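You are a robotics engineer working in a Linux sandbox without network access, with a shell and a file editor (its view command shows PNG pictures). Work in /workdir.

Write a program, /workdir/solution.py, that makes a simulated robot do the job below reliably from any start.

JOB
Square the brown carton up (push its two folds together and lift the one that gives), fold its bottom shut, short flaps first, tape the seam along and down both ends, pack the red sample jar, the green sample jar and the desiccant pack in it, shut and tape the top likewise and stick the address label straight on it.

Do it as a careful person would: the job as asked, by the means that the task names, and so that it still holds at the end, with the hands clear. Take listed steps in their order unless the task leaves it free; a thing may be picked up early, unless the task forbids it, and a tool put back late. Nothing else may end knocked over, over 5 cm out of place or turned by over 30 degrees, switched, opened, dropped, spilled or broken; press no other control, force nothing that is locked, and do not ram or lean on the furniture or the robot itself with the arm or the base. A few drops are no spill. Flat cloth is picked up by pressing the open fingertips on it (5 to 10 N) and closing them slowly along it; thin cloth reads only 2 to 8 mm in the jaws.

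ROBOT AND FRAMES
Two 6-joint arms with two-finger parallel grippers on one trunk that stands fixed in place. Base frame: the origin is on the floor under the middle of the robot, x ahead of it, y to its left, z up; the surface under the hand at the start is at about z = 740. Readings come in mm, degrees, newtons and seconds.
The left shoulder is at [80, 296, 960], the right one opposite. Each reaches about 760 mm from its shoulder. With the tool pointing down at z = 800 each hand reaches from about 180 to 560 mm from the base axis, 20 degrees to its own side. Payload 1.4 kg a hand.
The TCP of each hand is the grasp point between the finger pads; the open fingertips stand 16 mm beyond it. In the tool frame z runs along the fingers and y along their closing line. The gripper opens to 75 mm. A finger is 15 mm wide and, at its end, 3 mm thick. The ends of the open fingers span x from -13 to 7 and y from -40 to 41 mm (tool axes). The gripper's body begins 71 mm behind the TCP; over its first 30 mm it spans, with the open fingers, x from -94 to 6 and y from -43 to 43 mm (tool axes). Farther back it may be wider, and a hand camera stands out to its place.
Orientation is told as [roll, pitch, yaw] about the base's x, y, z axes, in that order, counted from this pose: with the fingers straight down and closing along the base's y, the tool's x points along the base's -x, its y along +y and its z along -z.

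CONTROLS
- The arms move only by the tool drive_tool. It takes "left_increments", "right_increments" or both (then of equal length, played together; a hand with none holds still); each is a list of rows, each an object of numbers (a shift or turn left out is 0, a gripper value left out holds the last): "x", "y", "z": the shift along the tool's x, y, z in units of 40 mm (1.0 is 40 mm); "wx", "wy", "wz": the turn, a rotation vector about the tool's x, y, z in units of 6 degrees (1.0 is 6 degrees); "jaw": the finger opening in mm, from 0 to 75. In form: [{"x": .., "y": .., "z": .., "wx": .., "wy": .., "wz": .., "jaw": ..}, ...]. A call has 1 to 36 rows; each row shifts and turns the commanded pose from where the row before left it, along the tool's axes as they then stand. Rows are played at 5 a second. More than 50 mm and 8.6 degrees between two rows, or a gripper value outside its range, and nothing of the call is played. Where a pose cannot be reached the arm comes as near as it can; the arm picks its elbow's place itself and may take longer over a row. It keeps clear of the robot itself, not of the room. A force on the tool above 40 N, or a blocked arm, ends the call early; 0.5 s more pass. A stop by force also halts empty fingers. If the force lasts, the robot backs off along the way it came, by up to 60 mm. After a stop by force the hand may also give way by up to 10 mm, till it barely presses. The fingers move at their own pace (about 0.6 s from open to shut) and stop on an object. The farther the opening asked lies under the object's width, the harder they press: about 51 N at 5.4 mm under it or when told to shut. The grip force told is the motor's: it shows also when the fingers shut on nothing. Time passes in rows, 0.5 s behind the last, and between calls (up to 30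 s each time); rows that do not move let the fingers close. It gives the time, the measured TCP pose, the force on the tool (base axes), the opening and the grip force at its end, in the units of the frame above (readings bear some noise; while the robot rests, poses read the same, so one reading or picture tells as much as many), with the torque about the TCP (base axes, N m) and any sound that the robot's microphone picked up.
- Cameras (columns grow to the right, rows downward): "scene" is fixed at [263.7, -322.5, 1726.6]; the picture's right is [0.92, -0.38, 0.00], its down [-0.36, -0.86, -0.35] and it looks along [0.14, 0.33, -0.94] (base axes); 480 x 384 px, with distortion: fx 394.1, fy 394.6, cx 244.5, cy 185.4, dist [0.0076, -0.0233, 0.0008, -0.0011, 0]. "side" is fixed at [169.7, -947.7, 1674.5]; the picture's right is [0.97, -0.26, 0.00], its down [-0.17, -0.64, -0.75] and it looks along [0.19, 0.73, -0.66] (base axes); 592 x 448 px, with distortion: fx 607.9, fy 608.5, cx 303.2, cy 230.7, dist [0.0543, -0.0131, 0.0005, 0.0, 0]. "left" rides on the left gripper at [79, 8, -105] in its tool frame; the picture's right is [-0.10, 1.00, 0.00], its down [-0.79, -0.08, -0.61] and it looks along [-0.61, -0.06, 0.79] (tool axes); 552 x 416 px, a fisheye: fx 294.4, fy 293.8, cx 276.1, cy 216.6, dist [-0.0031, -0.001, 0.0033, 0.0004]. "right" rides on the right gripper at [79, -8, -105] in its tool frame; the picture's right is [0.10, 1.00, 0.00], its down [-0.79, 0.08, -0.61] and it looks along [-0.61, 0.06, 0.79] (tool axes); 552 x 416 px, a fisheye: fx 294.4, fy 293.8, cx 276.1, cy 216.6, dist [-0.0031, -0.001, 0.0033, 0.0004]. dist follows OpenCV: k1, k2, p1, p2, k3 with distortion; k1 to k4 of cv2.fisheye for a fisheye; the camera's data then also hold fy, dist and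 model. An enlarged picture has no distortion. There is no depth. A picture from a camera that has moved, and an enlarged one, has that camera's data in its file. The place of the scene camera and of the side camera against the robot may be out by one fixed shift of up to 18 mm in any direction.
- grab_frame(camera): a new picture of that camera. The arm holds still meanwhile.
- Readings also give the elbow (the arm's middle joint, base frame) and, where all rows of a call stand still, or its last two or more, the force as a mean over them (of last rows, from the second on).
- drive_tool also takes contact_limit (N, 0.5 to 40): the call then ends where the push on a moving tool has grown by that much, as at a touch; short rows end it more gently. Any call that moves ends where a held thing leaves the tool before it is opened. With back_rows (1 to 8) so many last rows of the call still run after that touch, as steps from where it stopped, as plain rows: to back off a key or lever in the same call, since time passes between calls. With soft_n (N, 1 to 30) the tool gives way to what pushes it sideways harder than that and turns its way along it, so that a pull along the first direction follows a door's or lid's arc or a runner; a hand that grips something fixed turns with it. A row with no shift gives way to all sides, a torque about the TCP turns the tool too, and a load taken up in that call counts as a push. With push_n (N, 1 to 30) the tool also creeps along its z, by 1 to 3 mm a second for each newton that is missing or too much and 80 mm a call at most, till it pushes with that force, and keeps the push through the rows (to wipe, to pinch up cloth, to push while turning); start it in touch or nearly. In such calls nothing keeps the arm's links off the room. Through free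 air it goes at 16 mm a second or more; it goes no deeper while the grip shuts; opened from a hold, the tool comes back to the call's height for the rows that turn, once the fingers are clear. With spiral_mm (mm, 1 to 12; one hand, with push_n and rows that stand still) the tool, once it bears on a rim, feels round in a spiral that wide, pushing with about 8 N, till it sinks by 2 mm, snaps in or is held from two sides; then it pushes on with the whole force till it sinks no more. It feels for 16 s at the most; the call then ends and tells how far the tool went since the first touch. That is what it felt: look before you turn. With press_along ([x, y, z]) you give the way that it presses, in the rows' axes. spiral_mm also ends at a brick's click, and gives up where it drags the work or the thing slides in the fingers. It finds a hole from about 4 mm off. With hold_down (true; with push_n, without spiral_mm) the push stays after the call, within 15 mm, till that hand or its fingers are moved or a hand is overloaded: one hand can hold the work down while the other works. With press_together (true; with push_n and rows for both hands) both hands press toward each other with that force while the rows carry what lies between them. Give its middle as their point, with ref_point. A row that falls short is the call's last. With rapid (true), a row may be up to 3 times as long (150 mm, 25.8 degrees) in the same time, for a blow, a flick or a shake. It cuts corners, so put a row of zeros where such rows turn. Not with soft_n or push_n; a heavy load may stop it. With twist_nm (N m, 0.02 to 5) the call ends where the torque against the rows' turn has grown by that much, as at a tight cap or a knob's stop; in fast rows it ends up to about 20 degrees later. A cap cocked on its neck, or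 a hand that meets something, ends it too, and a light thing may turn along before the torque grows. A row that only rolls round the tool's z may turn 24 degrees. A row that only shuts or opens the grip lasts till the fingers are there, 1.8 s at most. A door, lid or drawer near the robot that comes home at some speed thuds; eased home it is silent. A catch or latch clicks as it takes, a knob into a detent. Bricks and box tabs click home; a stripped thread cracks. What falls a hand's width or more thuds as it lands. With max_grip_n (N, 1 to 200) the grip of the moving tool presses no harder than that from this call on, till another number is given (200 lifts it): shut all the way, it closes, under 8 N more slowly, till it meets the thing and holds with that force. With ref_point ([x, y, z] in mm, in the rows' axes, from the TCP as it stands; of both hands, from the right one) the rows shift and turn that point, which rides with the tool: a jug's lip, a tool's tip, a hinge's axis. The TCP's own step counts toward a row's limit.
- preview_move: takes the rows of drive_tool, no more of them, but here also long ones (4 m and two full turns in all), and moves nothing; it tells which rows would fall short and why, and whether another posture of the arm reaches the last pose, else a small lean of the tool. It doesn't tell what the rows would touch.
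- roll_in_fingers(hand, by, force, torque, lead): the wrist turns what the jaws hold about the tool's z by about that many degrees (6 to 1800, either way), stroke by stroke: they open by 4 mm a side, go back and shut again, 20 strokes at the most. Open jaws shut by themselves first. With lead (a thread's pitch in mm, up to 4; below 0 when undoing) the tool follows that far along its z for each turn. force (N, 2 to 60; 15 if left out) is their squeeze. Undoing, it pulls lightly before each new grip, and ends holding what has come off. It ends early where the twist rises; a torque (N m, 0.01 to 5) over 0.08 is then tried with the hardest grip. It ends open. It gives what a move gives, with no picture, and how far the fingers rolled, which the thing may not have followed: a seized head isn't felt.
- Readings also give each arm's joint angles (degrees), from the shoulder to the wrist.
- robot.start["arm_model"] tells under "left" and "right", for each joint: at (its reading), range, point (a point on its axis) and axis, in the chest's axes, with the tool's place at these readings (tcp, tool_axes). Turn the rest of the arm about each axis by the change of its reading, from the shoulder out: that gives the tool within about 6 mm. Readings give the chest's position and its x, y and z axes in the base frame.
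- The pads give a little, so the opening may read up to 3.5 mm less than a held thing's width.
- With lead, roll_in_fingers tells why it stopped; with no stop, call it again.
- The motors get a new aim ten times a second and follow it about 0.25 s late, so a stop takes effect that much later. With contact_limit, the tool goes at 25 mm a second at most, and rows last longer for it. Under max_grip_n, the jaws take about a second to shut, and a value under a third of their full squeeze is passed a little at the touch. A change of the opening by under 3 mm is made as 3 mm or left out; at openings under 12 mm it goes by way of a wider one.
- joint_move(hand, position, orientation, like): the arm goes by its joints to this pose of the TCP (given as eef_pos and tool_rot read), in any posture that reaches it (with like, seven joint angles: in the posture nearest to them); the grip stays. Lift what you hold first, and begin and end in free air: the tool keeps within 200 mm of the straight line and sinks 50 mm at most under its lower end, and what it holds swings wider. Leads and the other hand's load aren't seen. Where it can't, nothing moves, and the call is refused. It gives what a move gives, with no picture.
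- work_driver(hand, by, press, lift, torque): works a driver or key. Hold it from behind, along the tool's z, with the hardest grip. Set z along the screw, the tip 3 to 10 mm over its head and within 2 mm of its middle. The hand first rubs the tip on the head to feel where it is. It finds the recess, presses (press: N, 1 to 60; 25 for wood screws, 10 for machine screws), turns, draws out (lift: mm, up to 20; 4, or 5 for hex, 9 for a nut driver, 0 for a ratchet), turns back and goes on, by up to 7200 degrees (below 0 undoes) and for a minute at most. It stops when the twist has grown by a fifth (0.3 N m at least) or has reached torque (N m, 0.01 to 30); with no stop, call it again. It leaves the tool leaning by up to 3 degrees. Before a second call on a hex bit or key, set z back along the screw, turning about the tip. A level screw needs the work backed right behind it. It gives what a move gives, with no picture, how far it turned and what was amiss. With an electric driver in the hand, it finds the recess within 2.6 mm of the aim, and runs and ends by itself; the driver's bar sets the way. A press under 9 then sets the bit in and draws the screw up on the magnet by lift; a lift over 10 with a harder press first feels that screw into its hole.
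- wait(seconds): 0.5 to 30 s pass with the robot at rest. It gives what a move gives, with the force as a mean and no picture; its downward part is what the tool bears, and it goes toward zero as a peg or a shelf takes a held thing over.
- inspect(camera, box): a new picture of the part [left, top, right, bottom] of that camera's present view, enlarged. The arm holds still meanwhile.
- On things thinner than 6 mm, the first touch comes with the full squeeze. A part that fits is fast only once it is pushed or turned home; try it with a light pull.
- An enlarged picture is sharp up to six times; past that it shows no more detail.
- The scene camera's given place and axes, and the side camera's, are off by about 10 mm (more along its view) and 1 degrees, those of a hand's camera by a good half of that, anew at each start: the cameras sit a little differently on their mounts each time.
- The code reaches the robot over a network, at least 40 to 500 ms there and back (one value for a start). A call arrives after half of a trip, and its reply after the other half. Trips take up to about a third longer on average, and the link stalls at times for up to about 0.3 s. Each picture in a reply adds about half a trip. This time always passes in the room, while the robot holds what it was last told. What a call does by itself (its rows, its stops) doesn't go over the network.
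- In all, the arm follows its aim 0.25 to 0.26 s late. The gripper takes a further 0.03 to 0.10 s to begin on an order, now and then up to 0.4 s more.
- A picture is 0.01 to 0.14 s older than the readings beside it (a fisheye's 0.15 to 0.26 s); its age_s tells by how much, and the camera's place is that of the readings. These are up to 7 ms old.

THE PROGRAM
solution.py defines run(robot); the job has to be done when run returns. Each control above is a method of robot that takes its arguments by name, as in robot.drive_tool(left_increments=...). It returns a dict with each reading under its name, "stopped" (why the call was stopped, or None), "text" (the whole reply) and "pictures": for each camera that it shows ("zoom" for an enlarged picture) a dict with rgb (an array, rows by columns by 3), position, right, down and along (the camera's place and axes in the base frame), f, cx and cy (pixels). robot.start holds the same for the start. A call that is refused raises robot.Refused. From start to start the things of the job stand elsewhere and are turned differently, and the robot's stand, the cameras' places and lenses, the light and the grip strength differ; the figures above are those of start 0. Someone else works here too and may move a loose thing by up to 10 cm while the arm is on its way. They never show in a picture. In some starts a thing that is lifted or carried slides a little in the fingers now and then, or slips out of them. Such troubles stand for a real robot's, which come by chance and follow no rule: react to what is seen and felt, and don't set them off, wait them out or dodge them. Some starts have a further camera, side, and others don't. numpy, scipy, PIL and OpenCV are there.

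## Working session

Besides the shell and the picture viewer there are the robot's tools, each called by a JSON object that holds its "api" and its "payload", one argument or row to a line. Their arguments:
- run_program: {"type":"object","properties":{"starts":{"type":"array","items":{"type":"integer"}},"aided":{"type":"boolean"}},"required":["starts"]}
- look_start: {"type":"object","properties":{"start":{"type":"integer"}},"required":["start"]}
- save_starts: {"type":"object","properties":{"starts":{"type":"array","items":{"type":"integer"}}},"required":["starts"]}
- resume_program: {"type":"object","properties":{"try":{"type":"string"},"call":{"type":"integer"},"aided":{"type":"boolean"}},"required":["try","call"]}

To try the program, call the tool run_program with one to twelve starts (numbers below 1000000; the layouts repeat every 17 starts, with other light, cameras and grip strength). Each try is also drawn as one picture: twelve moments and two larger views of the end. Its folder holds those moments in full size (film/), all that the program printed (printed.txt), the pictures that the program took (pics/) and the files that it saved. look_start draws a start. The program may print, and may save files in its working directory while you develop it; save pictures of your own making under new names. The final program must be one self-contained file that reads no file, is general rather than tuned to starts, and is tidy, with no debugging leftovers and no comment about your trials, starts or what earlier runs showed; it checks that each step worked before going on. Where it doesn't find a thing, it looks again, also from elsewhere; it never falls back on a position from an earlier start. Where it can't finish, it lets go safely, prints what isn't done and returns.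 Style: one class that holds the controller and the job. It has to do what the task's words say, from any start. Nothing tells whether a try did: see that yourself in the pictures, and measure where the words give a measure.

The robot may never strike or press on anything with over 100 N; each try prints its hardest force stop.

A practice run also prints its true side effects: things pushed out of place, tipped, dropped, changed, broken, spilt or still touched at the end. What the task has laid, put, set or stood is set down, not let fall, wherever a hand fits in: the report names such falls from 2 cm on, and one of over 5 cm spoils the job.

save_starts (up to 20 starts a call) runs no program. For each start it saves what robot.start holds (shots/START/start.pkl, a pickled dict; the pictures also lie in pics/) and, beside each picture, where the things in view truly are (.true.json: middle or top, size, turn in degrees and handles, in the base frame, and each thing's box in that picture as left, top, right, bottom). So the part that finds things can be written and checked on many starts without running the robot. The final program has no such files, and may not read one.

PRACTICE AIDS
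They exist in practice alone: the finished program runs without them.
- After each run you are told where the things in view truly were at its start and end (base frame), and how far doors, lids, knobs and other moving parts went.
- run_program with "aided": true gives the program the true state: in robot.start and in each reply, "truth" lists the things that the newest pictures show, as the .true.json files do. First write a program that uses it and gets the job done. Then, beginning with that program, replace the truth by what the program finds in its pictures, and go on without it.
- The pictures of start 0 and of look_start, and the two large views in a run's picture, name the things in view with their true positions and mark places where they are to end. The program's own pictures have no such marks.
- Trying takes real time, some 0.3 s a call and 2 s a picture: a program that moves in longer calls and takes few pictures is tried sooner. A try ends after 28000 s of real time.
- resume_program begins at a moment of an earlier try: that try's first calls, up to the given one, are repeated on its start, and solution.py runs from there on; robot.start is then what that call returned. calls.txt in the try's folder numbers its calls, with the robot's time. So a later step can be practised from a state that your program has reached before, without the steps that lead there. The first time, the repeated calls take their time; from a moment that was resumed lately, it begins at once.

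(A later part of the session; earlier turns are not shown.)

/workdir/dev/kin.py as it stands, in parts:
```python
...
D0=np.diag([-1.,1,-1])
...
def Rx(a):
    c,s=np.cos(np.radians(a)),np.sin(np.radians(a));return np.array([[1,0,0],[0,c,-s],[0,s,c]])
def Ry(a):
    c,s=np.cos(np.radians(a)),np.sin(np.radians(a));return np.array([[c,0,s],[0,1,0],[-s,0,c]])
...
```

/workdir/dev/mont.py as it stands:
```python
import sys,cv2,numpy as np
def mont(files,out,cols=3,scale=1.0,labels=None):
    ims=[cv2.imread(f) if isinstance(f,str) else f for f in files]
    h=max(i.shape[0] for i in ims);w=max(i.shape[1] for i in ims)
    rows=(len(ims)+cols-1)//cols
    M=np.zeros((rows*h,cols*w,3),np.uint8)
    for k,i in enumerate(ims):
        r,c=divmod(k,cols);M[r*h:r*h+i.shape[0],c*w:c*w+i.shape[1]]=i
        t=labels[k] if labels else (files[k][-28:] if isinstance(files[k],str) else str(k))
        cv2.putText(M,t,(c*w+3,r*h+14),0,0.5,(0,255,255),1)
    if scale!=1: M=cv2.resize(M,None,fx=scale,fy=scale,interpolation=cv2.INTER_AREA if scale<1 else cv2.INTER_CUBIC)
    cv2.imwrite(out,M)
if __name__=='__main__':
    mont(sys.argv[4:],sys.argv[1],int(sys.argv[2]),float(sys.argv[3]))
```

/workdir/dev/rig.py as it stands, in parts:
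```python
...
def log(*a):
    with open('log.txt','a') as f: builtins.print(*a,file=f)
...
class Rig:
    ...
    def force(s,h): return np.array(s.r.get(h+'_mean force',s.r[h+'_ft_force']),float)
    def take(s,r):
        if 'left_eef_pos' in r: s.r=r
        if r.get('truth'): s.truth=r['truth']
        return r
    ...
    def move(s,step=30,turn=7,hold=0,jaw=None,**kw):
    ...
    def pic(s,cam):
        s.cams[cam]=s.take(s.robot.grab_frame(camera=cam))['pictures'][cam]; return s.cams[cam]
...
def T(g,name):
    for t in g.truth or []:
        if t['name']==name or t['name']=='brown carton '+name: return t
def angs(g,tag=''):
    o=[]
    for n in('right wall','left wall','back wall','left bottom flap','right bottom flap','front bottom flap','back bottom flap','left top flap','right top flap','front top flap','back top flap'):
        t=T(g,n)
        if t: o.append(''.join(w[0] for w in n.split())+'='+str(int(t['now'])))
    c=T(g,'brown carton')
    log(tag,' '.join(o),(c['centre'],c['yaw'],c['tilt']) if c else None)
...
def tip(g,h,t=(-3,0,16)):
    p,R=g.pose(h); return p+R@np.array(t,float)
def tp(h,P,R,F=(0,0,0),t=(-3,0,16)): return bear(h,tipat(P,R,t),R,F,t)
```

{"api": "run_program", "payload": {
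  "starts": [0],
  "aided": true
}}

```text
start 0: the program ran to its end; ended at 16 s after 12 calls; force stops 0; side effects: parcel is still touched; parcel back is still touched; picture: runs/011_start0/film.png
truly, at the start (base frame, mm): brown carton middle [412.0, -70.0, 742.0], turned -90.0 degrees; red sample jar middle [300.0, 237.0, 760.0], turned 121.0 degrees; brown carton inside top [367.0, -70.0, 823.0], turned -90.0 degrees; green sample jar middle [424.0, 189.0, 760.0], turned -6.0 degrees; desiccant pack middle [430.0, 304.0, 752.0], turned -174.0 degrees; address label middle [527.0, 190.0, 815.0], turned -90.0 degrees; brown carton left bottom flap middle [325.0, -35.0, 748.0], turned to 0.0 degrees (shut 90.0, open 0.0); brown carton front bottom flap middle [321.0, -70.0, 742.0], turned to 0.0 degrees (shut 90.0, open 0.0); brown carton left wall middle [412.0, -35.0, 748.0], turned to 2.0 degrees (shut 90.0, open 0.0); brown carton back bottom flap middle [321.0, -230.0, 751.0], turned to 0.0 degrees (shut 90.0, open 0.0); brown carton right bottom flap middle [324.0, -265.0, 745.0], turned to -0.0 degrees (shut 90.0, open 0.0); brown carton back wall middle [412.0, -230.0, 751.0], turned to 178.0 degrees (shut 90.0, open 0.0); brown carton left top flap middle [499.0, -35.0, 748.0], turned to 0.0 degrees (shut 90.0, open 0.0); brown carton front top flap middle [503.0, -70.0, 742.0], turned to 0.0 degrees (shut 90.0, open 0.0); brown carton right wall middle [412.0, -265.0, 745.0], turned to 2.0 degrees (shut 90.0, open 0.0); brown carton back top flap middle [503.0, -230.0, 751.0], turned to 0.0 degrees (shut 90.0, open 0.0)
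truly, at the end (base frame, mm): brown carton middle [409.0, -68.0, 742.0], turned -89.0 degrees; red sample jar middle [300.0, 237.0, 760.0], turned 121.0 degrees; brown carton inside top [364.0, -69.0, 823.0], turned -89.0 degrees; green sample jar middle [424.0, 189.0, 760.0], turned -6.0 degrees; desiccant pack middle [430.0, 304.0, 752.0], turned -174.0 degrees; address label middle [527.0, 190.0, 815.0], turned -90.0 degrees; brown carton right wall middle [411.0, -263.0, 749.0], turned to 5.3 degrees (shut 90.0, open 0.0); brown carton left wall middle [408.0, -33.0, 753.0], turned to 5.3 degrees (shut 90.0, open 0.0); brown carton back wall middle [411.0, -227.0, 760.0], turned to 174.7 degrees (shut 90.0, open 0.0); brown carton right top flap middle [499.0, -262.0, 749.0], turned to -0.0 degrees (shut 90.0, open 0.0); brown carton right bottom flap middle [324.0, -264.0, 749.0], turned to -0.0 degrees (shut 90.0, open 0.0); brown carton left bottom flap middle [321.0, -34.0, 753.0], turned to 0.0 degrees (shut 90.0, open 0.0); brown carton left top flap middle [496.0, -32.0, 753.0], turned to 0.0 degrees (shut 90.0, open 0.0); blue tape gun middle [436.0, -486.0, 769.0], turned 10.0 degrees; brown carton back top flap middle [502.0, -226.0, 760.0], turned to 0.0 degrees (shut 90.0, open 0.0); brown carton back bottom flap middle [319.0, -229.0, 760.0], turned to 0.0 degrees (shut 90.0, open 0.0)
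truly, parts that move: brown carton left bottom flap turns from 90 (shut) to 0 (open) degrees: 0 at the start, 0 to 0 on the way, 0 at the end; brown carton front bottom flap turns from 90 (shut) to 0 (open) degrees: 0 at the start, 0 to 0 on the way, 0 at the end; brown carton left wall turns from 90 (shut) to 0 (open) degrees: 2 at the start, 2 to 5.3 on the way, 5.3 at the end; brown carton back bottom flap turns from 90 (shut) to 0 (open) degrees: 0 at the start, 0 to 0 on the way, 0 at the end; brown carton right bottom flap turns from 90 (shut) to 0 (open) degrees: -0 at the start, -0 to -0 on the way, -0 at the end; brown carton back wall turns from 90 (shut) to 0 (open) degrees: 178 at the start, 174.7 to 178 on the way, 174.7 at the end; brown carton left top flap turns from 90 (shut) to 0 (open) degrees: 0 at the start, 0 to 0 on the way, 0 at the end; brown carton front top flap turns from 90 (shut) to 0 (open) degrees: 0 at the start, 0 to 0 on the way, 0 at the end
```

```bash
cd /workdir; d=$(ls -d runs/*|tail -1); cat $d/log.txt| sed 's/[a-z]*f=-\?0 //g'; python3 dev/mont.py /tmp/b.png 3 0.7 $d/pics/*_zoom.png $(ls $d/pics/*_side.png|tail -1)
```

```text
variant 35 0 [413.6  64.  745. ] [ 415.8 -366.8  737.8]
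3 2 [407.7  46.8 745.1] [-1.7  3.2  2. ] [ 414.9 -347.   738.9] [ 2.4 -3.8 -0.7]
 rw=2 lw=2 bw=178 ([411.0, -69.0, 742.0], -90.0, 0)
10 2 [407.1  45.  746.1] [-1.9  9.5  2.5] [ 414.1 -343.4  738.9] [  2.6 -10.1  -0.1]
 rw=2 lw=2 bw=178 ([408.0, -68.0, 742.0], -89.0, 0)
10 8 [407.1  45.  746.1] [-1.   9.1  3.9] [ 414.1 -343.7  740.1] [ 3.  -9.2 -1.2]
 rw=2 lw=2 bw=178 ([408.0, -68.0, 742.0], -89.0, 0)
16 8 [406.7  43.3 746.7] [ 0.3 14.7  3.2] [ 413.7 -341.3  741.8] [  2.3 -15.9  -2.1]
 rw=2 lw=2 bw=178 ([408.0, -68.0, 742.0], -89.0, 0)
20 14 [406.4  42.4 747.2] [-1.6 17.9  2.7] [ 414.2 -339.   748.6] [  1.6 -18.8  -1.7]
 rw=5 lw=5 bw=174 ([409.0, -68.0, 742.0], -89.0, 0)
```

View /tmp/b.png

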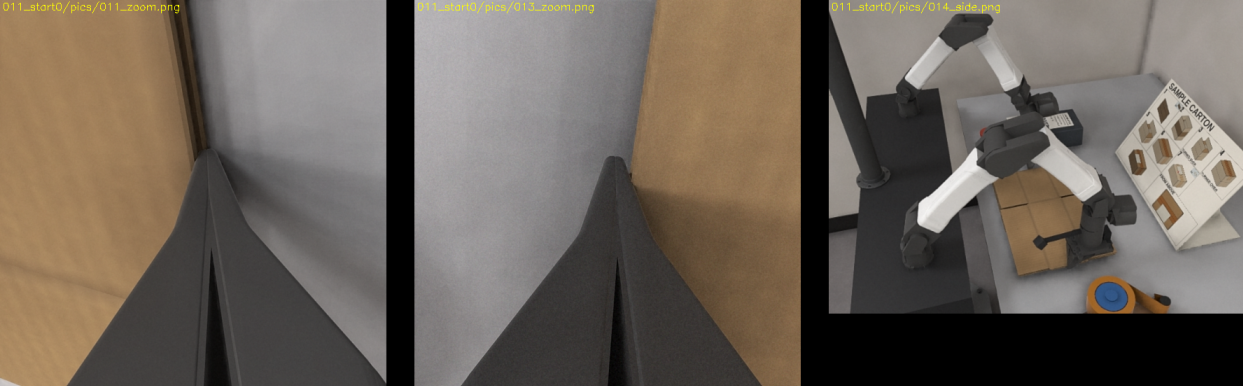

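```bash
cd /workdir
cat > solution.py <<'E'
import sys; sys.path.insert(0,'/workdir/dev')
from rig import *
def cs(a): return np.cos(np.radians(a)),np.sin(np.radians(a))
def run(robot):
    g=Rig(robot)
    c=T(g,'brown carton')['centre']; x=c[0]; yl=c[1]+115; yr=c[1]-275; yh=c[1]-115
    RL=Ry(-8)@Rx(-35)@D0; RR=D0
    g.move(right=tp('right',[x,yr-20,775],RR),left=tp('left',[x,yl+18,780],RL),jaw=0)
    g.move(right=tp('right',[x,yr-20,732],RR),left=tp('left',[x,yl+18,738],RL),step=6,hold=1)
    zl=tip(g,'left')[2]; zr=tip(g,'right')[2]
    def go(F,P,R,RL=RL,**k):
        g.move(right=tp('right',P,R,[0,F,0]),left=tp('left',[x,yl+3,zl],RL,[0,-F,-3]),**k)
        log(F,tip(g,'left'),g.force('left'),tip(g,'right'),g.force('right')); angs(g)
    go(3,[x,yr-3,zr+2],RR,step=6)
    go(16,[x,yr-3,zr+6],RR,step=10)
    go(18,[x,yr-3,zr+18],RR,step=4)
    RL2=Ry(-8)@Rx(-50)@D0
    for a,F in ((15,9),(30,5),(50,3),(70,2),(90,2),(100,2)):
        c_,s_=cs(a); go(F,[x,yh-158*c_-5*s_,zr+150*s_],Rx(min(a/3,25))@D0,RL if a<40 else RL2,step=12)
    g.pic('side')
    for a in (90,80,70,60):
        c_,s_=cs(a); go(0,[x,yh-158*c_-5*s_,zr+150*s_],Rx(25)@D0,RL2,step=12)
    g.take(robot.wait(seconds=3)); angs(g,'3s')
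    g.pic('side')
E
```

```text
(no output)
```

{"api": "run_program", "payload": {
  "starts": [0],
  "aided": true
}}

```text
start 0: the program ran to its end; ended at 29 s after 18 calls; force stops 0; side effects: parcel right is still touched; parcel left is still touched; picture: runs/012_start0/film.png
truly, at the start (base frame, mm): brown carton middle [412.0, -70.0, 742.0], turned -90.0 degrees; red sample jar middle [300.0, 237.0, 760.0], turned 121.0 degrees; brown carton inside top [367.0, -70.0, 823.0], turned -90.0 degrees; green sample jar middle [424.0, 189.0, 760.0], turned -6.0 degrees; desiccant pack middle [430.0, 304.0, 752.0], turned -174.0 degrees; address label middle [527.0, 190.0, 815.0], turned -90.0 degrees; brown carton left bottom flap middle [325.0, -35.0, 748.0], turned to 0.0 degrees (shut 90.0, open 0.0); brown carton front bottom flap middle [321.0, -70.0, 742.0], turned to 0.0 degrees (shut 90.0, open 0.0); brown carton left wall middle [412.0, -35.0, 748.0], turned to 2.0 degrees (shut 90.0, open 0.0); brown carton back bottom flap middle [321.0, -230.0, 751.0], turned to 0.0 degrees (shut 90.0, open 0.0); brown carton right bottom flap middle [324.0, -265.0, 745.0], turned to -0.0 degrees (shut 90.0, open 0.0); brown carton back wall middle [412.0, -230.0, 751.0], turned to 178.0 degrees (shut 90.0, open 0.0); brown carton left top flap middle [499.0, -35.0, 748.0], turned to 0.0 degrees (shut 90.0, open 0.0); brown carton front top flap middle [503.0, -70.0, 742.0], turned to 0.0 degrees (shut 90.0, open 0.0); brown carton right wall middle [412.0, -265.0, 745.0], turned to 2.0 degrees (shut 90.0, open 0.0); brown carton back top flap middle [503.0, -230.0, 751.0], turned to 0.0 degrees (shut 90.0, open 0.0)
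truly, at the end (base frame, mm): brown carton middle [399.0, -66.0, 742.0], turned -88.0 degrees; red sample jar middle [300.0, 237.0, 760.0], turned 121.0 degrees; brown carton inside top [354.0, -68.0, 824.0], turned -88.0 degrees; green sample jar middle [424.0, 189.0, 760.0], turned -6.0 degrees; desiccant pack middle [430.0, 304.0, 752.0], turned -174.0 degrees; address label middle [527.0, 190.0, 815.0], turned -90.0 degrees; brown carton left wall middle [396.0, 9.0, 813.0], turned to 58.2 degrees (shut 90.0, open 0.0); brown carton right wall middle [405.0, -224.0, 811.0], turned to 58.2 degrees (shut 90.0, open 0.0); brown carton left top flap middle [483.0, 12.0, 814.0], turned to 0.0 degrees (shut 90.0, open 0.0); brown carton right top flap middle [493.0, -221.0, 812.0], turned to -0.0 degrees (shut 90.0, open 0.0); brown carton back wall middle [402.0, -150.0, 882.0], turned to 121.8 degrees (shut 90.0, open 0.0); brown carton right bottom flap middle [318.0, -228.0, 810.0], turned to -0.0 degrees (shut 90.0, open 0.0); brown carton left bottom flap middle [309.0, 5.0, 813.0], turned to 0.0 degrees (shut 90.0, open 0.0); brown carton front top flap middle [491.0, -62.0, 743.0], turned to 0.2 degrees (shut 90.0, open 0.0); brown carton back top flap middle [493.0, -146.0, 883.0], turned to 0.0 degrees (shut 90.0, open 0.0); brown carton back bottom flap middle [311.0, -154.0, 881.0], turned to 0.0 degrees (shut 90.0, open 0.0)
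truly, parts that move: brown carton left bottom flap turns from 90 (shut) to 0 (open) degrees: 0 at the start, 0 to 0 on the way, 0 at the end; brown carton front bottom flap turns from 90 (shut) to 0 (open) degrees: 0 at the start, 0 to 0.4 on the way, 0.4 at the end; brown carton left wall turns from 90 (shut) to 0 (open) degrees: 2 at the start, 2 to 94.6 on the way, 58.2 at the end; brown carton back bottom flap turns from 90 (shut) to 0 (open) degrees: 0 at the start, 0 to 0 on the way, 0 at the end; brown carton right bottom flap turns from 90 (shut) to 0 (open) degrees: -0 at the start, -0 to -0 on the way, -0 at the end; brown carton back wall turns from 90 (shut) to 0 (open) degrees: 178 at the start, 85.4 to 178 on the way, 121.8 at the end; brown carton left top flap turns from 90 (shut) to 0 (open) degrees: 0 at the start, 0 to 0 on the way, 0 at the end; brown carton front top flap turns from 90 (shut) to 0 (open) degrees: 0 at the start, 0 to 0.2 on the way, 0.2 at the end
```

```bash
cd /workdir; d=$(ls -d runs/*|tail -1); cat $d/log.txt| sed 's/[a-z]*f=-\?0 //g'; python3 dev/mont.py /tmp/b.png 3 0.8 $(ls $d/pics/*_side.png|tail -2)
```

```text
3 [407.7  46.8 745.1] [-1.8  3.   1.8] [ 414.8 -347.   738.9] [ 1.7 -3.6 -0.5]
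 rw=2 lw=2 bw=178 ([411.0, -69.0, 742.0], -90.0, 0)
16 [406.9  43.2 747. ] [-0.5 14.9  1.3] [ 412.8 -341.1  739.9] [  3.5 -15.3  -2.1]
 rw=2 lw=2 bw=177 ([405.0, -68.0, 742.0], -89.0, 0)
18 [406.8  42.8 747.1] [-2.5 17.9  2.8] [ 412.4 -339.4  751.8] [  1.9 -16.3  -2.1]
 rw=6 lw=6 bw=173 ([405.0, -68.0, 742.0], -89.0, 0)
9 [407.4  45.5 746. ] [0.5 8.7 4.3] [ 409.3 -340.   771.2] [ 0.1 -8.1 -0.8]
 rw=11 lw=11 bw=169 ([404.0, -68.0, 744.0], -89.0, 1)
5 [407.3  47.  745.4] [-2.   4.5  2.2] [ 409.8 -334.6  808.6] [-1.1 -6.4 -1.3]
 rw=11 lw=11 bw=169 ([404.0, -67.0, 755.0], -89.0, 7)
3 [408.2  51.1 746. ] [0.3 4.5 5.3] [ 413.6 -320.9  848.2] [ 1.6 -9.7  0.8]
 rw=10 lw=10 bw=169 ([405.0, -63.0, 766.0], -89.0, 12)
2 [408.4  51.5 745.9] [-2.2  3.2  4.5] [ 412.  -249.8  875.4] [-0.7 -2.6 -0.2]
 rw=64 lw=64 bw=115 ([401.0, -65.0, 743.0], -88.0, 0)
2 [408.4  51.6 745.8] [-1.4  3.2  4.9] [ 408.5 -191.3  883.5] [ 2.4 -3.  -0.6]
 rw=83 lw=83 bw=96 ([400.0, -66.0, 749.0], -88.0, 3)
2 [408.4  51.5 745.8] [-2.3  4.   4.6] [ 408.  -162.9  884.9] [-3.9 -2.3 -0.7]
 rw=94 lw=94 bw=85 ([400.0, -66.0, 753.0], -88.0, 4)
0 [408.5  51.6 745.4] [-2.4  2.2  5.4] [ 410.7 -192.   884.2] [ 2.5 -0.6 -0.3]
 rw=81 lw=81 bw=98 ([400.0, -66.0, 752.0], -87.0, 4)
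0 [408.5  51.6 745.4] [-2.7  2.2  5.3] [ 413.6 -218.4  881.8] [2.6 0.1 0.1]
 rw=70 lw=70 bw=109 ([401.0, -66.0, 754.0], -87.0, 5)
0 [408.5  51.6 745.4] [-2.3  3.4  6.6] [ 413.2 -245.2  880.3] [-3.8  0.3  0.3]
 rw=62 lw=62 bw=117 ([400.0, -65.0, 750.0], -87.0, 3)
0 [408.5  51.6 745.4] [-2.9  1.6  5.8] [ 413.1 -269.4  870.9] [ 2.6 -0.7  0.6]
 rw=58 lw=58 bw=121 ([400.0, -66.0, 742.0], -88.0, 0)
3s rw=58 lw=58 bw=121 ([399.0, -66.0, 742.0], -88.0, 0)
```

View /tmp/b.png

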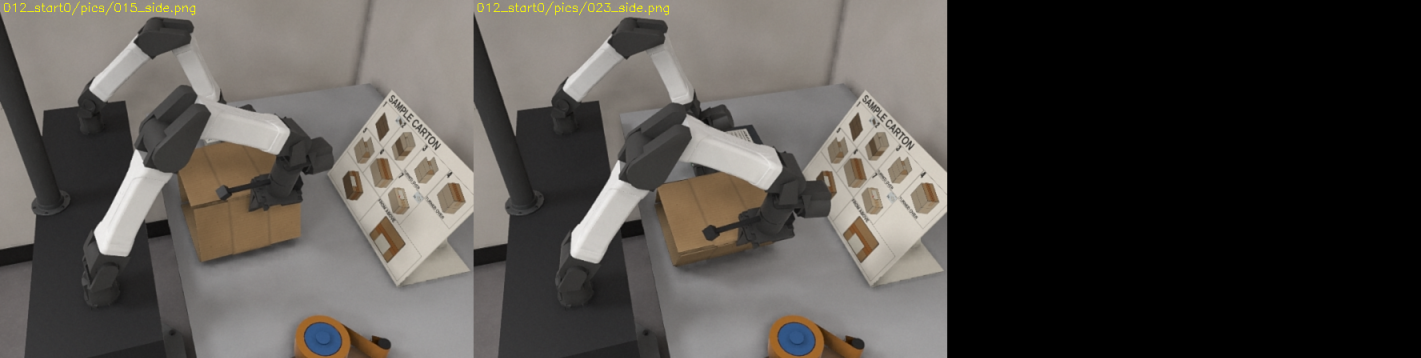

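```bash
cd /workdir; ls; ls runs; cat solution.py; cat dev/rig.py dev/kin.py dev/vis.py dev/mont.py
```

```text
dev
pics
runs
shots
solution.py
start0
002_start2
003_start2
004_start2
005_start0
006_start0
007_start0
008_start0
009_start0
010_start0
011_start0
012_start0
import sys; sys.path.insert(0,'/workdir/dev')
from rig import *
def cs(a): return np.cos(np.radians(a)),np.sin(np.radians(a))
def run(robot):
    g=Rig(robot)
    c=T(g,'brown carton')['centre']; x=c[0]; yl=c[1]+115; yr=c[1]-275; yh=c[1]-115
    RL=Ry(-8)@Rx(-35)@D0; RR=D0
    g.move(right=tp('right',[x,yr-20,775],RR),left=tp('left',[x,yl+18,780],RL),jaw=0)
    g.move(right=tp('right',[x,yr-20,732],RR),left=tp('left',[x,yl+18,738],RL),step=6,hold=1)
    zl=tip(g,'left')[2]; zr=tip(g,'right')[2]
    def go(F,P,R,RL=RL,**k):
        g.move(right=tp('right',P,R,[0,F,0]),left=tp('left',[x,yl+3,zl],RL,[0,-F,-3]),**k)
        log(F,tip(g,'left'),g.force('left'),tip(g,'right'),g.force('right')); angs(g)
    go(3,[x,yr-3,zr+2],RR,step=6)
    go(16,[x,yr-3,zr+6],RR,step=10)
    go(18,[x,yr-3,zr+18],RR,step=4)
    RL2=Ry(-8)@Rx(-50)@D0
    for a,F in ((15,9),(30,5),(50,3),(70,2),(90,2),(100,2)):
        c_,s_=cs(a); go(F,[x,yh-158*c_-5*s_,zr+150*s_],Rx(min(a/3,25))@D0,RL if a<40 else RL2,step=12)
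    g.pic('side')
    for a in (90,80,70,60):
        c_,s_=cs(a); go(0,[x,yh-158*c_-5*s_,zr+150*s_],Rx(25)@D0,RL2,step=12)
    g.take(robot.wait(seconds=3)); angs(g,'3s')
    g.pic('side')
import numpy as np, cv2, time, pickle, builtins
from kin import *
np.set_printoptions(precision=1,suppress=True,linewidth=200)
H=('left','right')
def log(*a):
    with open('log.txt','a') as f: builtins.print(*a,file=f)
def A(*a): return np.array(a,float)
def frame(z,y=None,x=None):
    z=np.asarray(z,float);z=z/np.linalg.norm(z)
    if y is not None:
        y=np.asarray(y,float);y=y-z*(y@z);y/=np.linalg.norm(y);x=np.cross(y,z)
    else:
        x=np.asarray(x,float);x=x-z*(x@z);x/=np.linalg.norm(x);y=np.cross(z,x)
    return np.c_[x,y,z]
def ang(A,B): return np.degrees(Rot.from_matrix(A.T@B).magnitude())
def lerp(a,b,t): return a[0]+(b[0]-a[0])*t, a[1]@Rot.from_rotvec(Rot.from_matrix(a[1].T@b[1]).as_rotvec()*t).as_matrix()
class Rig:
    def __init__(s,robot,cmd=None):
        s.robot=robot; s.r=robot.start; s.cmd={h:s.pose(h) for h in H}; s.truth=robot.start.get('truth'); s.cams=dict(robot.start.get('pictures',{}))
    def pose(s,h): return np.array(s.r[h+'_eef_pos'],float),rpy2R(s.r[h+'_tool_rot'])
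    def force(s,h): return np.array(s.r.get(h+'_mean force',s.r[h+'_ft_force']),float)
    def take(s,r):
        if 'left_eef_pos' in r: s.r=r
        if r.get('truth'): s.truth=r['truth']
        return r
    def st(s,h,tag=''):
        p,R=s.pose(h);c=s.cmd[h]
        log(f"{tag} t={s.r['time_s']} {h[0]} p={p} e={p-c[0]} er={np.degrees(Rot.from_matrix(R@c[1].T).as_rotvec())} F={s.force(h)} w={s.r[h+'_grip_width']} {(s.r['stopped'] or '')[:70]}")
    def play(s,paths,jaw=None,**kw):
        "paths: hand -> list of poses"
        n=len(next(iter(paths.values())))
        for h,P in paths.items():
            for p,R in P:
                q,m=ik(h,p,R)
                if m<0.5: log('UNREACHABLE',h,p,R2rpy(R),q); raise RuntimeError('unreachable')
        for i in range(0,n,36):
            args={}
            for h,P in paths.items():
                a=s.cmd[h];rows=[]
                for b in P[i:i+36]:
                    row=dict(zip(('x','y','z','wx','wy','wz'),map(float,[*(a[1].T@(b[0]-a[0])/40),*(np.degrees(Rot.from_matrix(a[1].T@b[1]).as_rotvec())/6)])))
                    j=jaw.get(h) if isinstance(jaw,dict) else jaw
                    if j is not None: row['jaw']=float(j)
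                    rows.append(row);a=b
                args[h+'_increments']=rows
            r=s.take(s.robot.drive_tool(**args,**kw))
            if r['stopped']:
                log('STOP',r['stopped'])
                for h in paths: s.cmd[h]=s.pose(h)
                return r
            for h,P in paths.items(): s.cmd[h]=P[i:i+36][-1]
        return r
    def move(s,step=30,turn=7,hold=0,jaw=None,**kw):
        "left/right: a pose or a list of poses"
        tg={h:kw.pop(h) for h in H if h in kw}
        tg={h:(t if isinstance(t,list) else [t]) for h,t in tg.items()}
        paths={h:[] for h in tg}; cur=dict(s.cmd)
        for k in range(len(next(iter(tg.values())))):
            w={h:(cur[h][0] if t[k][0] is None else np.array(t[k][0],float),cur[h][1] if t[k][1] is None else t[k][1]) for h,t in tg.items()}
            n=max(int(np.ceil(max(np.linalg.norm(t[0]-cur[h][0])/step-1e-6,ang(t[1],cur[h][1])/turn-1e-6,1))) for h,t in w.items())
            for h in w: paths[h]+=[lerp(cur[h],w[h],(i+1)/n) for i in range(n)]; cur[h]=w[h]
        for h in tg: paths[h]+=[cur[h]]*hold
        return s.play(paths,jaw,**kw)
    def rel(s,h,d,**kw): return s.move(**{h:(s.cmd[h][0]+d,None)},**kw)
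    def jaw(s,h,w,n=3,**kw):
        return s.take(s.robot.drive_tool(**{h+'_increments':[{'jaw':float(w)}]*n},**kw))
    def jmove(s,h,p,R):
        q,m=ik(h,p,R)
        if m<.5: log('UNREACHABLE',h,p,q); raise RuntimeError('unreachable')
        r=s.take(s.robot.joint_move(hand=h,position=[float(v) for v in p],orientation=[float(v) for v in R2rpy(R)],like=[float(v) for v in (q[0],q[1],0,*q[2:])]))
        s.cmd[h]=(np.array(p,float),R); return r
    def pic(s,cam):
        s.cams[cam]=s.take(s.robot.grab_frame(camera=cam))['pictures'][cam]; return s.cams[cam]
    def zoomat(s,cam,P,half):
        P=np.array(P,float)
        c=s.cams.get(cam) if cam not in H else None
        c=c or s.pic(cam)
        u=project(c,np.array([P],float))[0]; hh,ww=c['rgb'].shape[:2]
        d=half*c['f']/np.linalg.norm(P-c['position'])
        b=[max(0,u[0]-d),max(0,u[1]-d*.8),min(ww,u[0]+d),min(hh,u[1]+d*.8)]
        return s.take(s.robot.inspect(camera=cam,box=[int(v) for v in b]))['pictures']['zoom']
def project(c,P):
    X=(P-c['position'])@np.c_[c['right'],c['down'],c['along']]
    K=np.array([[c['f'],0,c['cx']],[0,c.get('fy',c['f']),c['cy']],[0,0,1]])
    if c.get('model')=='fisheye':
        r=np.hypot(X[:,0],X[:,1]);t=np.arctan2(r,X[:,2]);k=c['dist']
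        t=t*(1+k[0]*t**2+k[1]*t**4+k[2]*t**6+k[3]*t**8)
        return X[:,:2]*(t/np.maximum(r,1e-9))[:,None]*[K[0,0],K[1,1]]+K[:2,2]
    return cv2.projectPoints(X.reshape(-1,1,3),np.zeros(3),np.zeros(3),K,np.array(c.get('dist',[0.]*5),float))[0].reshape(-1,2)
def T(g,name):
    for t in g.truth or []:
        if t['name']==name or t['name']=='brown carton '+name: return t
def angs(g,tag=''):
    o=[]
    for n in('right wall','left wall','back wall','left bottom flap','right bottom flap','front bottom flap','back bottom flap','left top flap','right top flap','front top flap','back top flap'):
        t=T(g,n)
        if t: o.append(''.join(w[0] for w in n.split())+'='+str(int(t['now'])))
    c=T(g,'brown carton')
    log(tag,' '.join(o),(c['centre'],c['yaw'],c['tilt']) if c else None)
KJ=np.array([80,80,80,10,10,10.])
def bear(h,p,R,F,at=(0,0,16),M=(0,0,0)):
    "pose to command so that the tool stands at p,R while it pushes with F at the tool point at"
    q,m=ik(h,p,R); F=np.array(F,float)
    w=np.r_[F,np.cross(R@np.array(at,float)/1000,F)+M]
    return fk(h,q+np.degrees(jac(h,q).T@w/KJ))
def tipat(P,R,tip=(-3,0,16)): return np.array(P,float)-R@np.array(tip,float)
def tip(g,h,t=(-3,0,16)):
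    p,R=g.pose(h); return p+R@np.array(t,float)
def tp(h,P,R,F=(0,0,0),t=(-3,0,16)): return bear(h,tipat(P,R,t),R,F,t)
import numpy as np, pickle
from scipy.spatial.transform import Rotation as Rot
D0=np.diag([-1.,1,-1])
def rpy2R(r): return Rot.from_euler('xyz',r,degrees=True).as_matrix()@D0
def R2rpy(R): return Rot.from_matrix(R@D0).as_euler('xyz',degrees=True)
def rot(ax,deg):
    ax=np.asarray(ax,float); return Rot.from_rotvec(ax/np.linalg.norm(ax)*np.radians(deg)).as_matrix()
def fk_model(m,q):
    R=np.eye(3);t=np.zeros(3)
    for a,p,q0,qq in zip(m['axis'],m['point'],m['at'],q):
        if np.linalg.norm(a)<.5: continue
        Rj=rot(a,qq-q0); p=np.array(p)
        t=R@(p-Rj@p)+t; R=R@Rj
    return R@np.array(m['tcp'])+t, R@np.array(m['tool_axes']).T

SG={'left':-1,'right':1}
LO=np.array([-148,-88,2,-88,2,-118.]);HI=np.array([173,118,175,88,178,118.])
def Rx(a):
    c,s=np.cos(np.radians(a)),np.sin(np.radians(a));return np.array([[1,0,0],[0,c,-s],[0,s,c]])
def Ry(a):
    c,s=np.cos(np.radians(a)),np.sin(np.radians(a));return np.array([[c,0,s],[0,1,0],[-s,0,c]])
def Rz(a):
    c,s=np.cos(np.radians(a)),np.sin(np.radians(a));return np.array([[c,-s,0],[s,c,0],[0,0,1]])
def fk(h,q,pts=False):
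    "q: six angles"
    g=SG[h]; R=Rz(g*q[0]); p0=np.array([60,-300*g,960.])+R@[20,0,0]
    R=R@Ry(q[1]); p1=p0+R@[0,0,264]
    R=R@Ry(q[2]); p2=p1+R@[-60,0,245]
    R=R@Ry(q[3]); p3=p2+R@[0,0,74]
    R=R@Rx(g*(q[4]-90))@Rz(g*q[5]); p4=p3+R@[44,0,166.3]
    return (p4,R,[p0,p1,p2,p3]) if pts else (p4,R)
def ik(h,p,R):
    "returns q, margin (deg; <0 unreachable)"
    g=SG[h]; w=np.asarray(p)-R@[44,0,166.3]-[60,-300*g,960]
    a=np.degrees(np.arctan2(w[1],w[0])); M=Rz(-a)@R; z=M[:,2]
    t=np.degrees(np.arctan2(z[0],z[2])); 
    if t<-60:t+=360
    b=-np.degrees(np.arcsin(np.clip(z[1],-1,1)))
    N=(Ry(t)@Rx(b)).T@M; c=np.degrees(np.arctan2(N[1,0],N[0,0]))
    r=np.hypot(w[0],w[1])-20-74*np.sin(np.radians(t)); zz=w[2]-74*np.cos(np.radians(t))
    d=np.hypot(r,zz); l=np.hypot(245,60)
    ce=(d*d-264**2-l*l)/(2*264*l); e=np.degrees(np.arccos(np.clip(ce,-1,1)))
    q2=np.degrees(np.arctan2(r,zz)-np.arctan2(l*np.sin(np.radians(e)),264+l*np.cos(np.radians(e))))
    q3=e+np.degrees(np.arctan2(60,245))
    q=np.array([g*a,q2,q3,t-q2-q3,90+g*b,g*c])
    m=min((q-LO).min(),(HI-q).min(),(264+l-d)/1.0)
    return q,m
def q6(r,h): 
    q=r[h+'_joint angles']; return np.array([q[0],q[1],q[3],q[4],q[5],q[6]])
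if __name__=='__main__':
    np.set_printoptions(precision=2,suppress=True)
    for s in (0,3):
      st=pickle.load(open(f'/workdir/shots/{s}/start.pkl','rb'))
      for h in('left','right'):
        m=st['arm_model'][h]
        for k in range(2):
            q=np.random.uniform([-60,-20,30,-80,10,-110],[60,80,140,80,170,110])
            p,R=fk_model(m,[q[0],q[1],0,*q[2:]]); p2,R2=fk(h,q)
            print(p+[0,0,960]-p2,abs(R-R2).max(),ik(h,p2,R2)[0]-q)
def jac(h,q):
    p,R=fk(h,q);J=np.zeros((6,6))
    for i in range(6):
        d=np.array(q,float);d[i]+=1e-3;p2,R2=fk(h,d)
        J[:3,i]=(p2-p)/1000/np.radians(1e-3);J[3:,i]=Rot.from_matrix(R2@R.T).as_rotvec()/np.radians(1e-3)
    return J
import numpy as np, cv2, json
from rig import project
def load(f):
    c=json.load(open(f[:-4]+'.json'))
    for k in('position','right','down','along'): c[k]=np.array(c[k])
    c['rgb']=cv2.imread(f)[:,:,::-1].copy(); return c
def rays(c,uv):
    uv=np.atleast_2d(np.array(uv,float))
    K=np.array([[c['f'],0,c['cx']],[0,c.get('fy',c['f']),c['cy']],[0,0,1]])
    if c.get('model')=='fisheye':
        m=(uv-K[:2,2])/[K[0,0],K[1,1]]; td=np.maximum(np.hypot(*m.T),1e-9); t=td.copy(); k=c['dist']
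        for _ in range(5): t=td/(1+k[0]*t**2+k[1]*t**4+k[2]*t**6+k[3]*t**8)
        X=np.c_[m*(np.sin(t)/td)[:,None],np.cos(t)]
    else:
        X=np.c_[cv2.undistortPoints(uv.reshape(-1,1,2),K,np.array(c.get('dist',[0.]*5),float)).reshape(-1,2),np.ones(len(uv))]
    X=X@np.array([c['right'],c['down'],c['along']]); return X/np.linalg.norm(X,axis=1)[:,None]
def hit(c,uv,p0,n=(0,0,1)):
    if np.isscalar(p0): p0=np.array([0,0,p0])
    d=rays(c,uv); n=np.array(n,float); return c['position']+d*(((p0-c['position'])@n)/(d@n))[:,None]
import sys,cv2,numpy as np
def mont(files,out,cols=3,scale=1.0,labels=None):
    ims=[cv2.imread(f) if isinstance(f,str) else f for f in files]
    h=max(i.shape[0] for i in ims);w=max(i.shape[1] for i in ims)
    rows=(len(ims)+cols-1)//cols
    M=np.zeros((rows*h,cols*w,3),np.uint8)
    for k,i in enumerate(ims):
        r,c=divmod(k,cols);M[r*h:r*h+i.shape[0],c*w:c*w+i.shape[1]]=i
        t=labels[k] if labels else (files[k][-28:] if isinstance(files[k],str) else str(k))
        cv2.putText(M,t,(c*w+3,r*h+14),0,0.5,(0,255,255),1)
    if scale!=1: M=cv2.resize(M,None,fx=scale,fy=scale,interpolation=cv2.INTER_AREA if scale<1 else cv2.INTER_CUBIC)
    cv2.imwrite(out,M)
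if __name__=='__main__':
    mont(sys.argv[4:],sys.argv[1],int(sys.argv[2]),float(sys.argv[3]))
```

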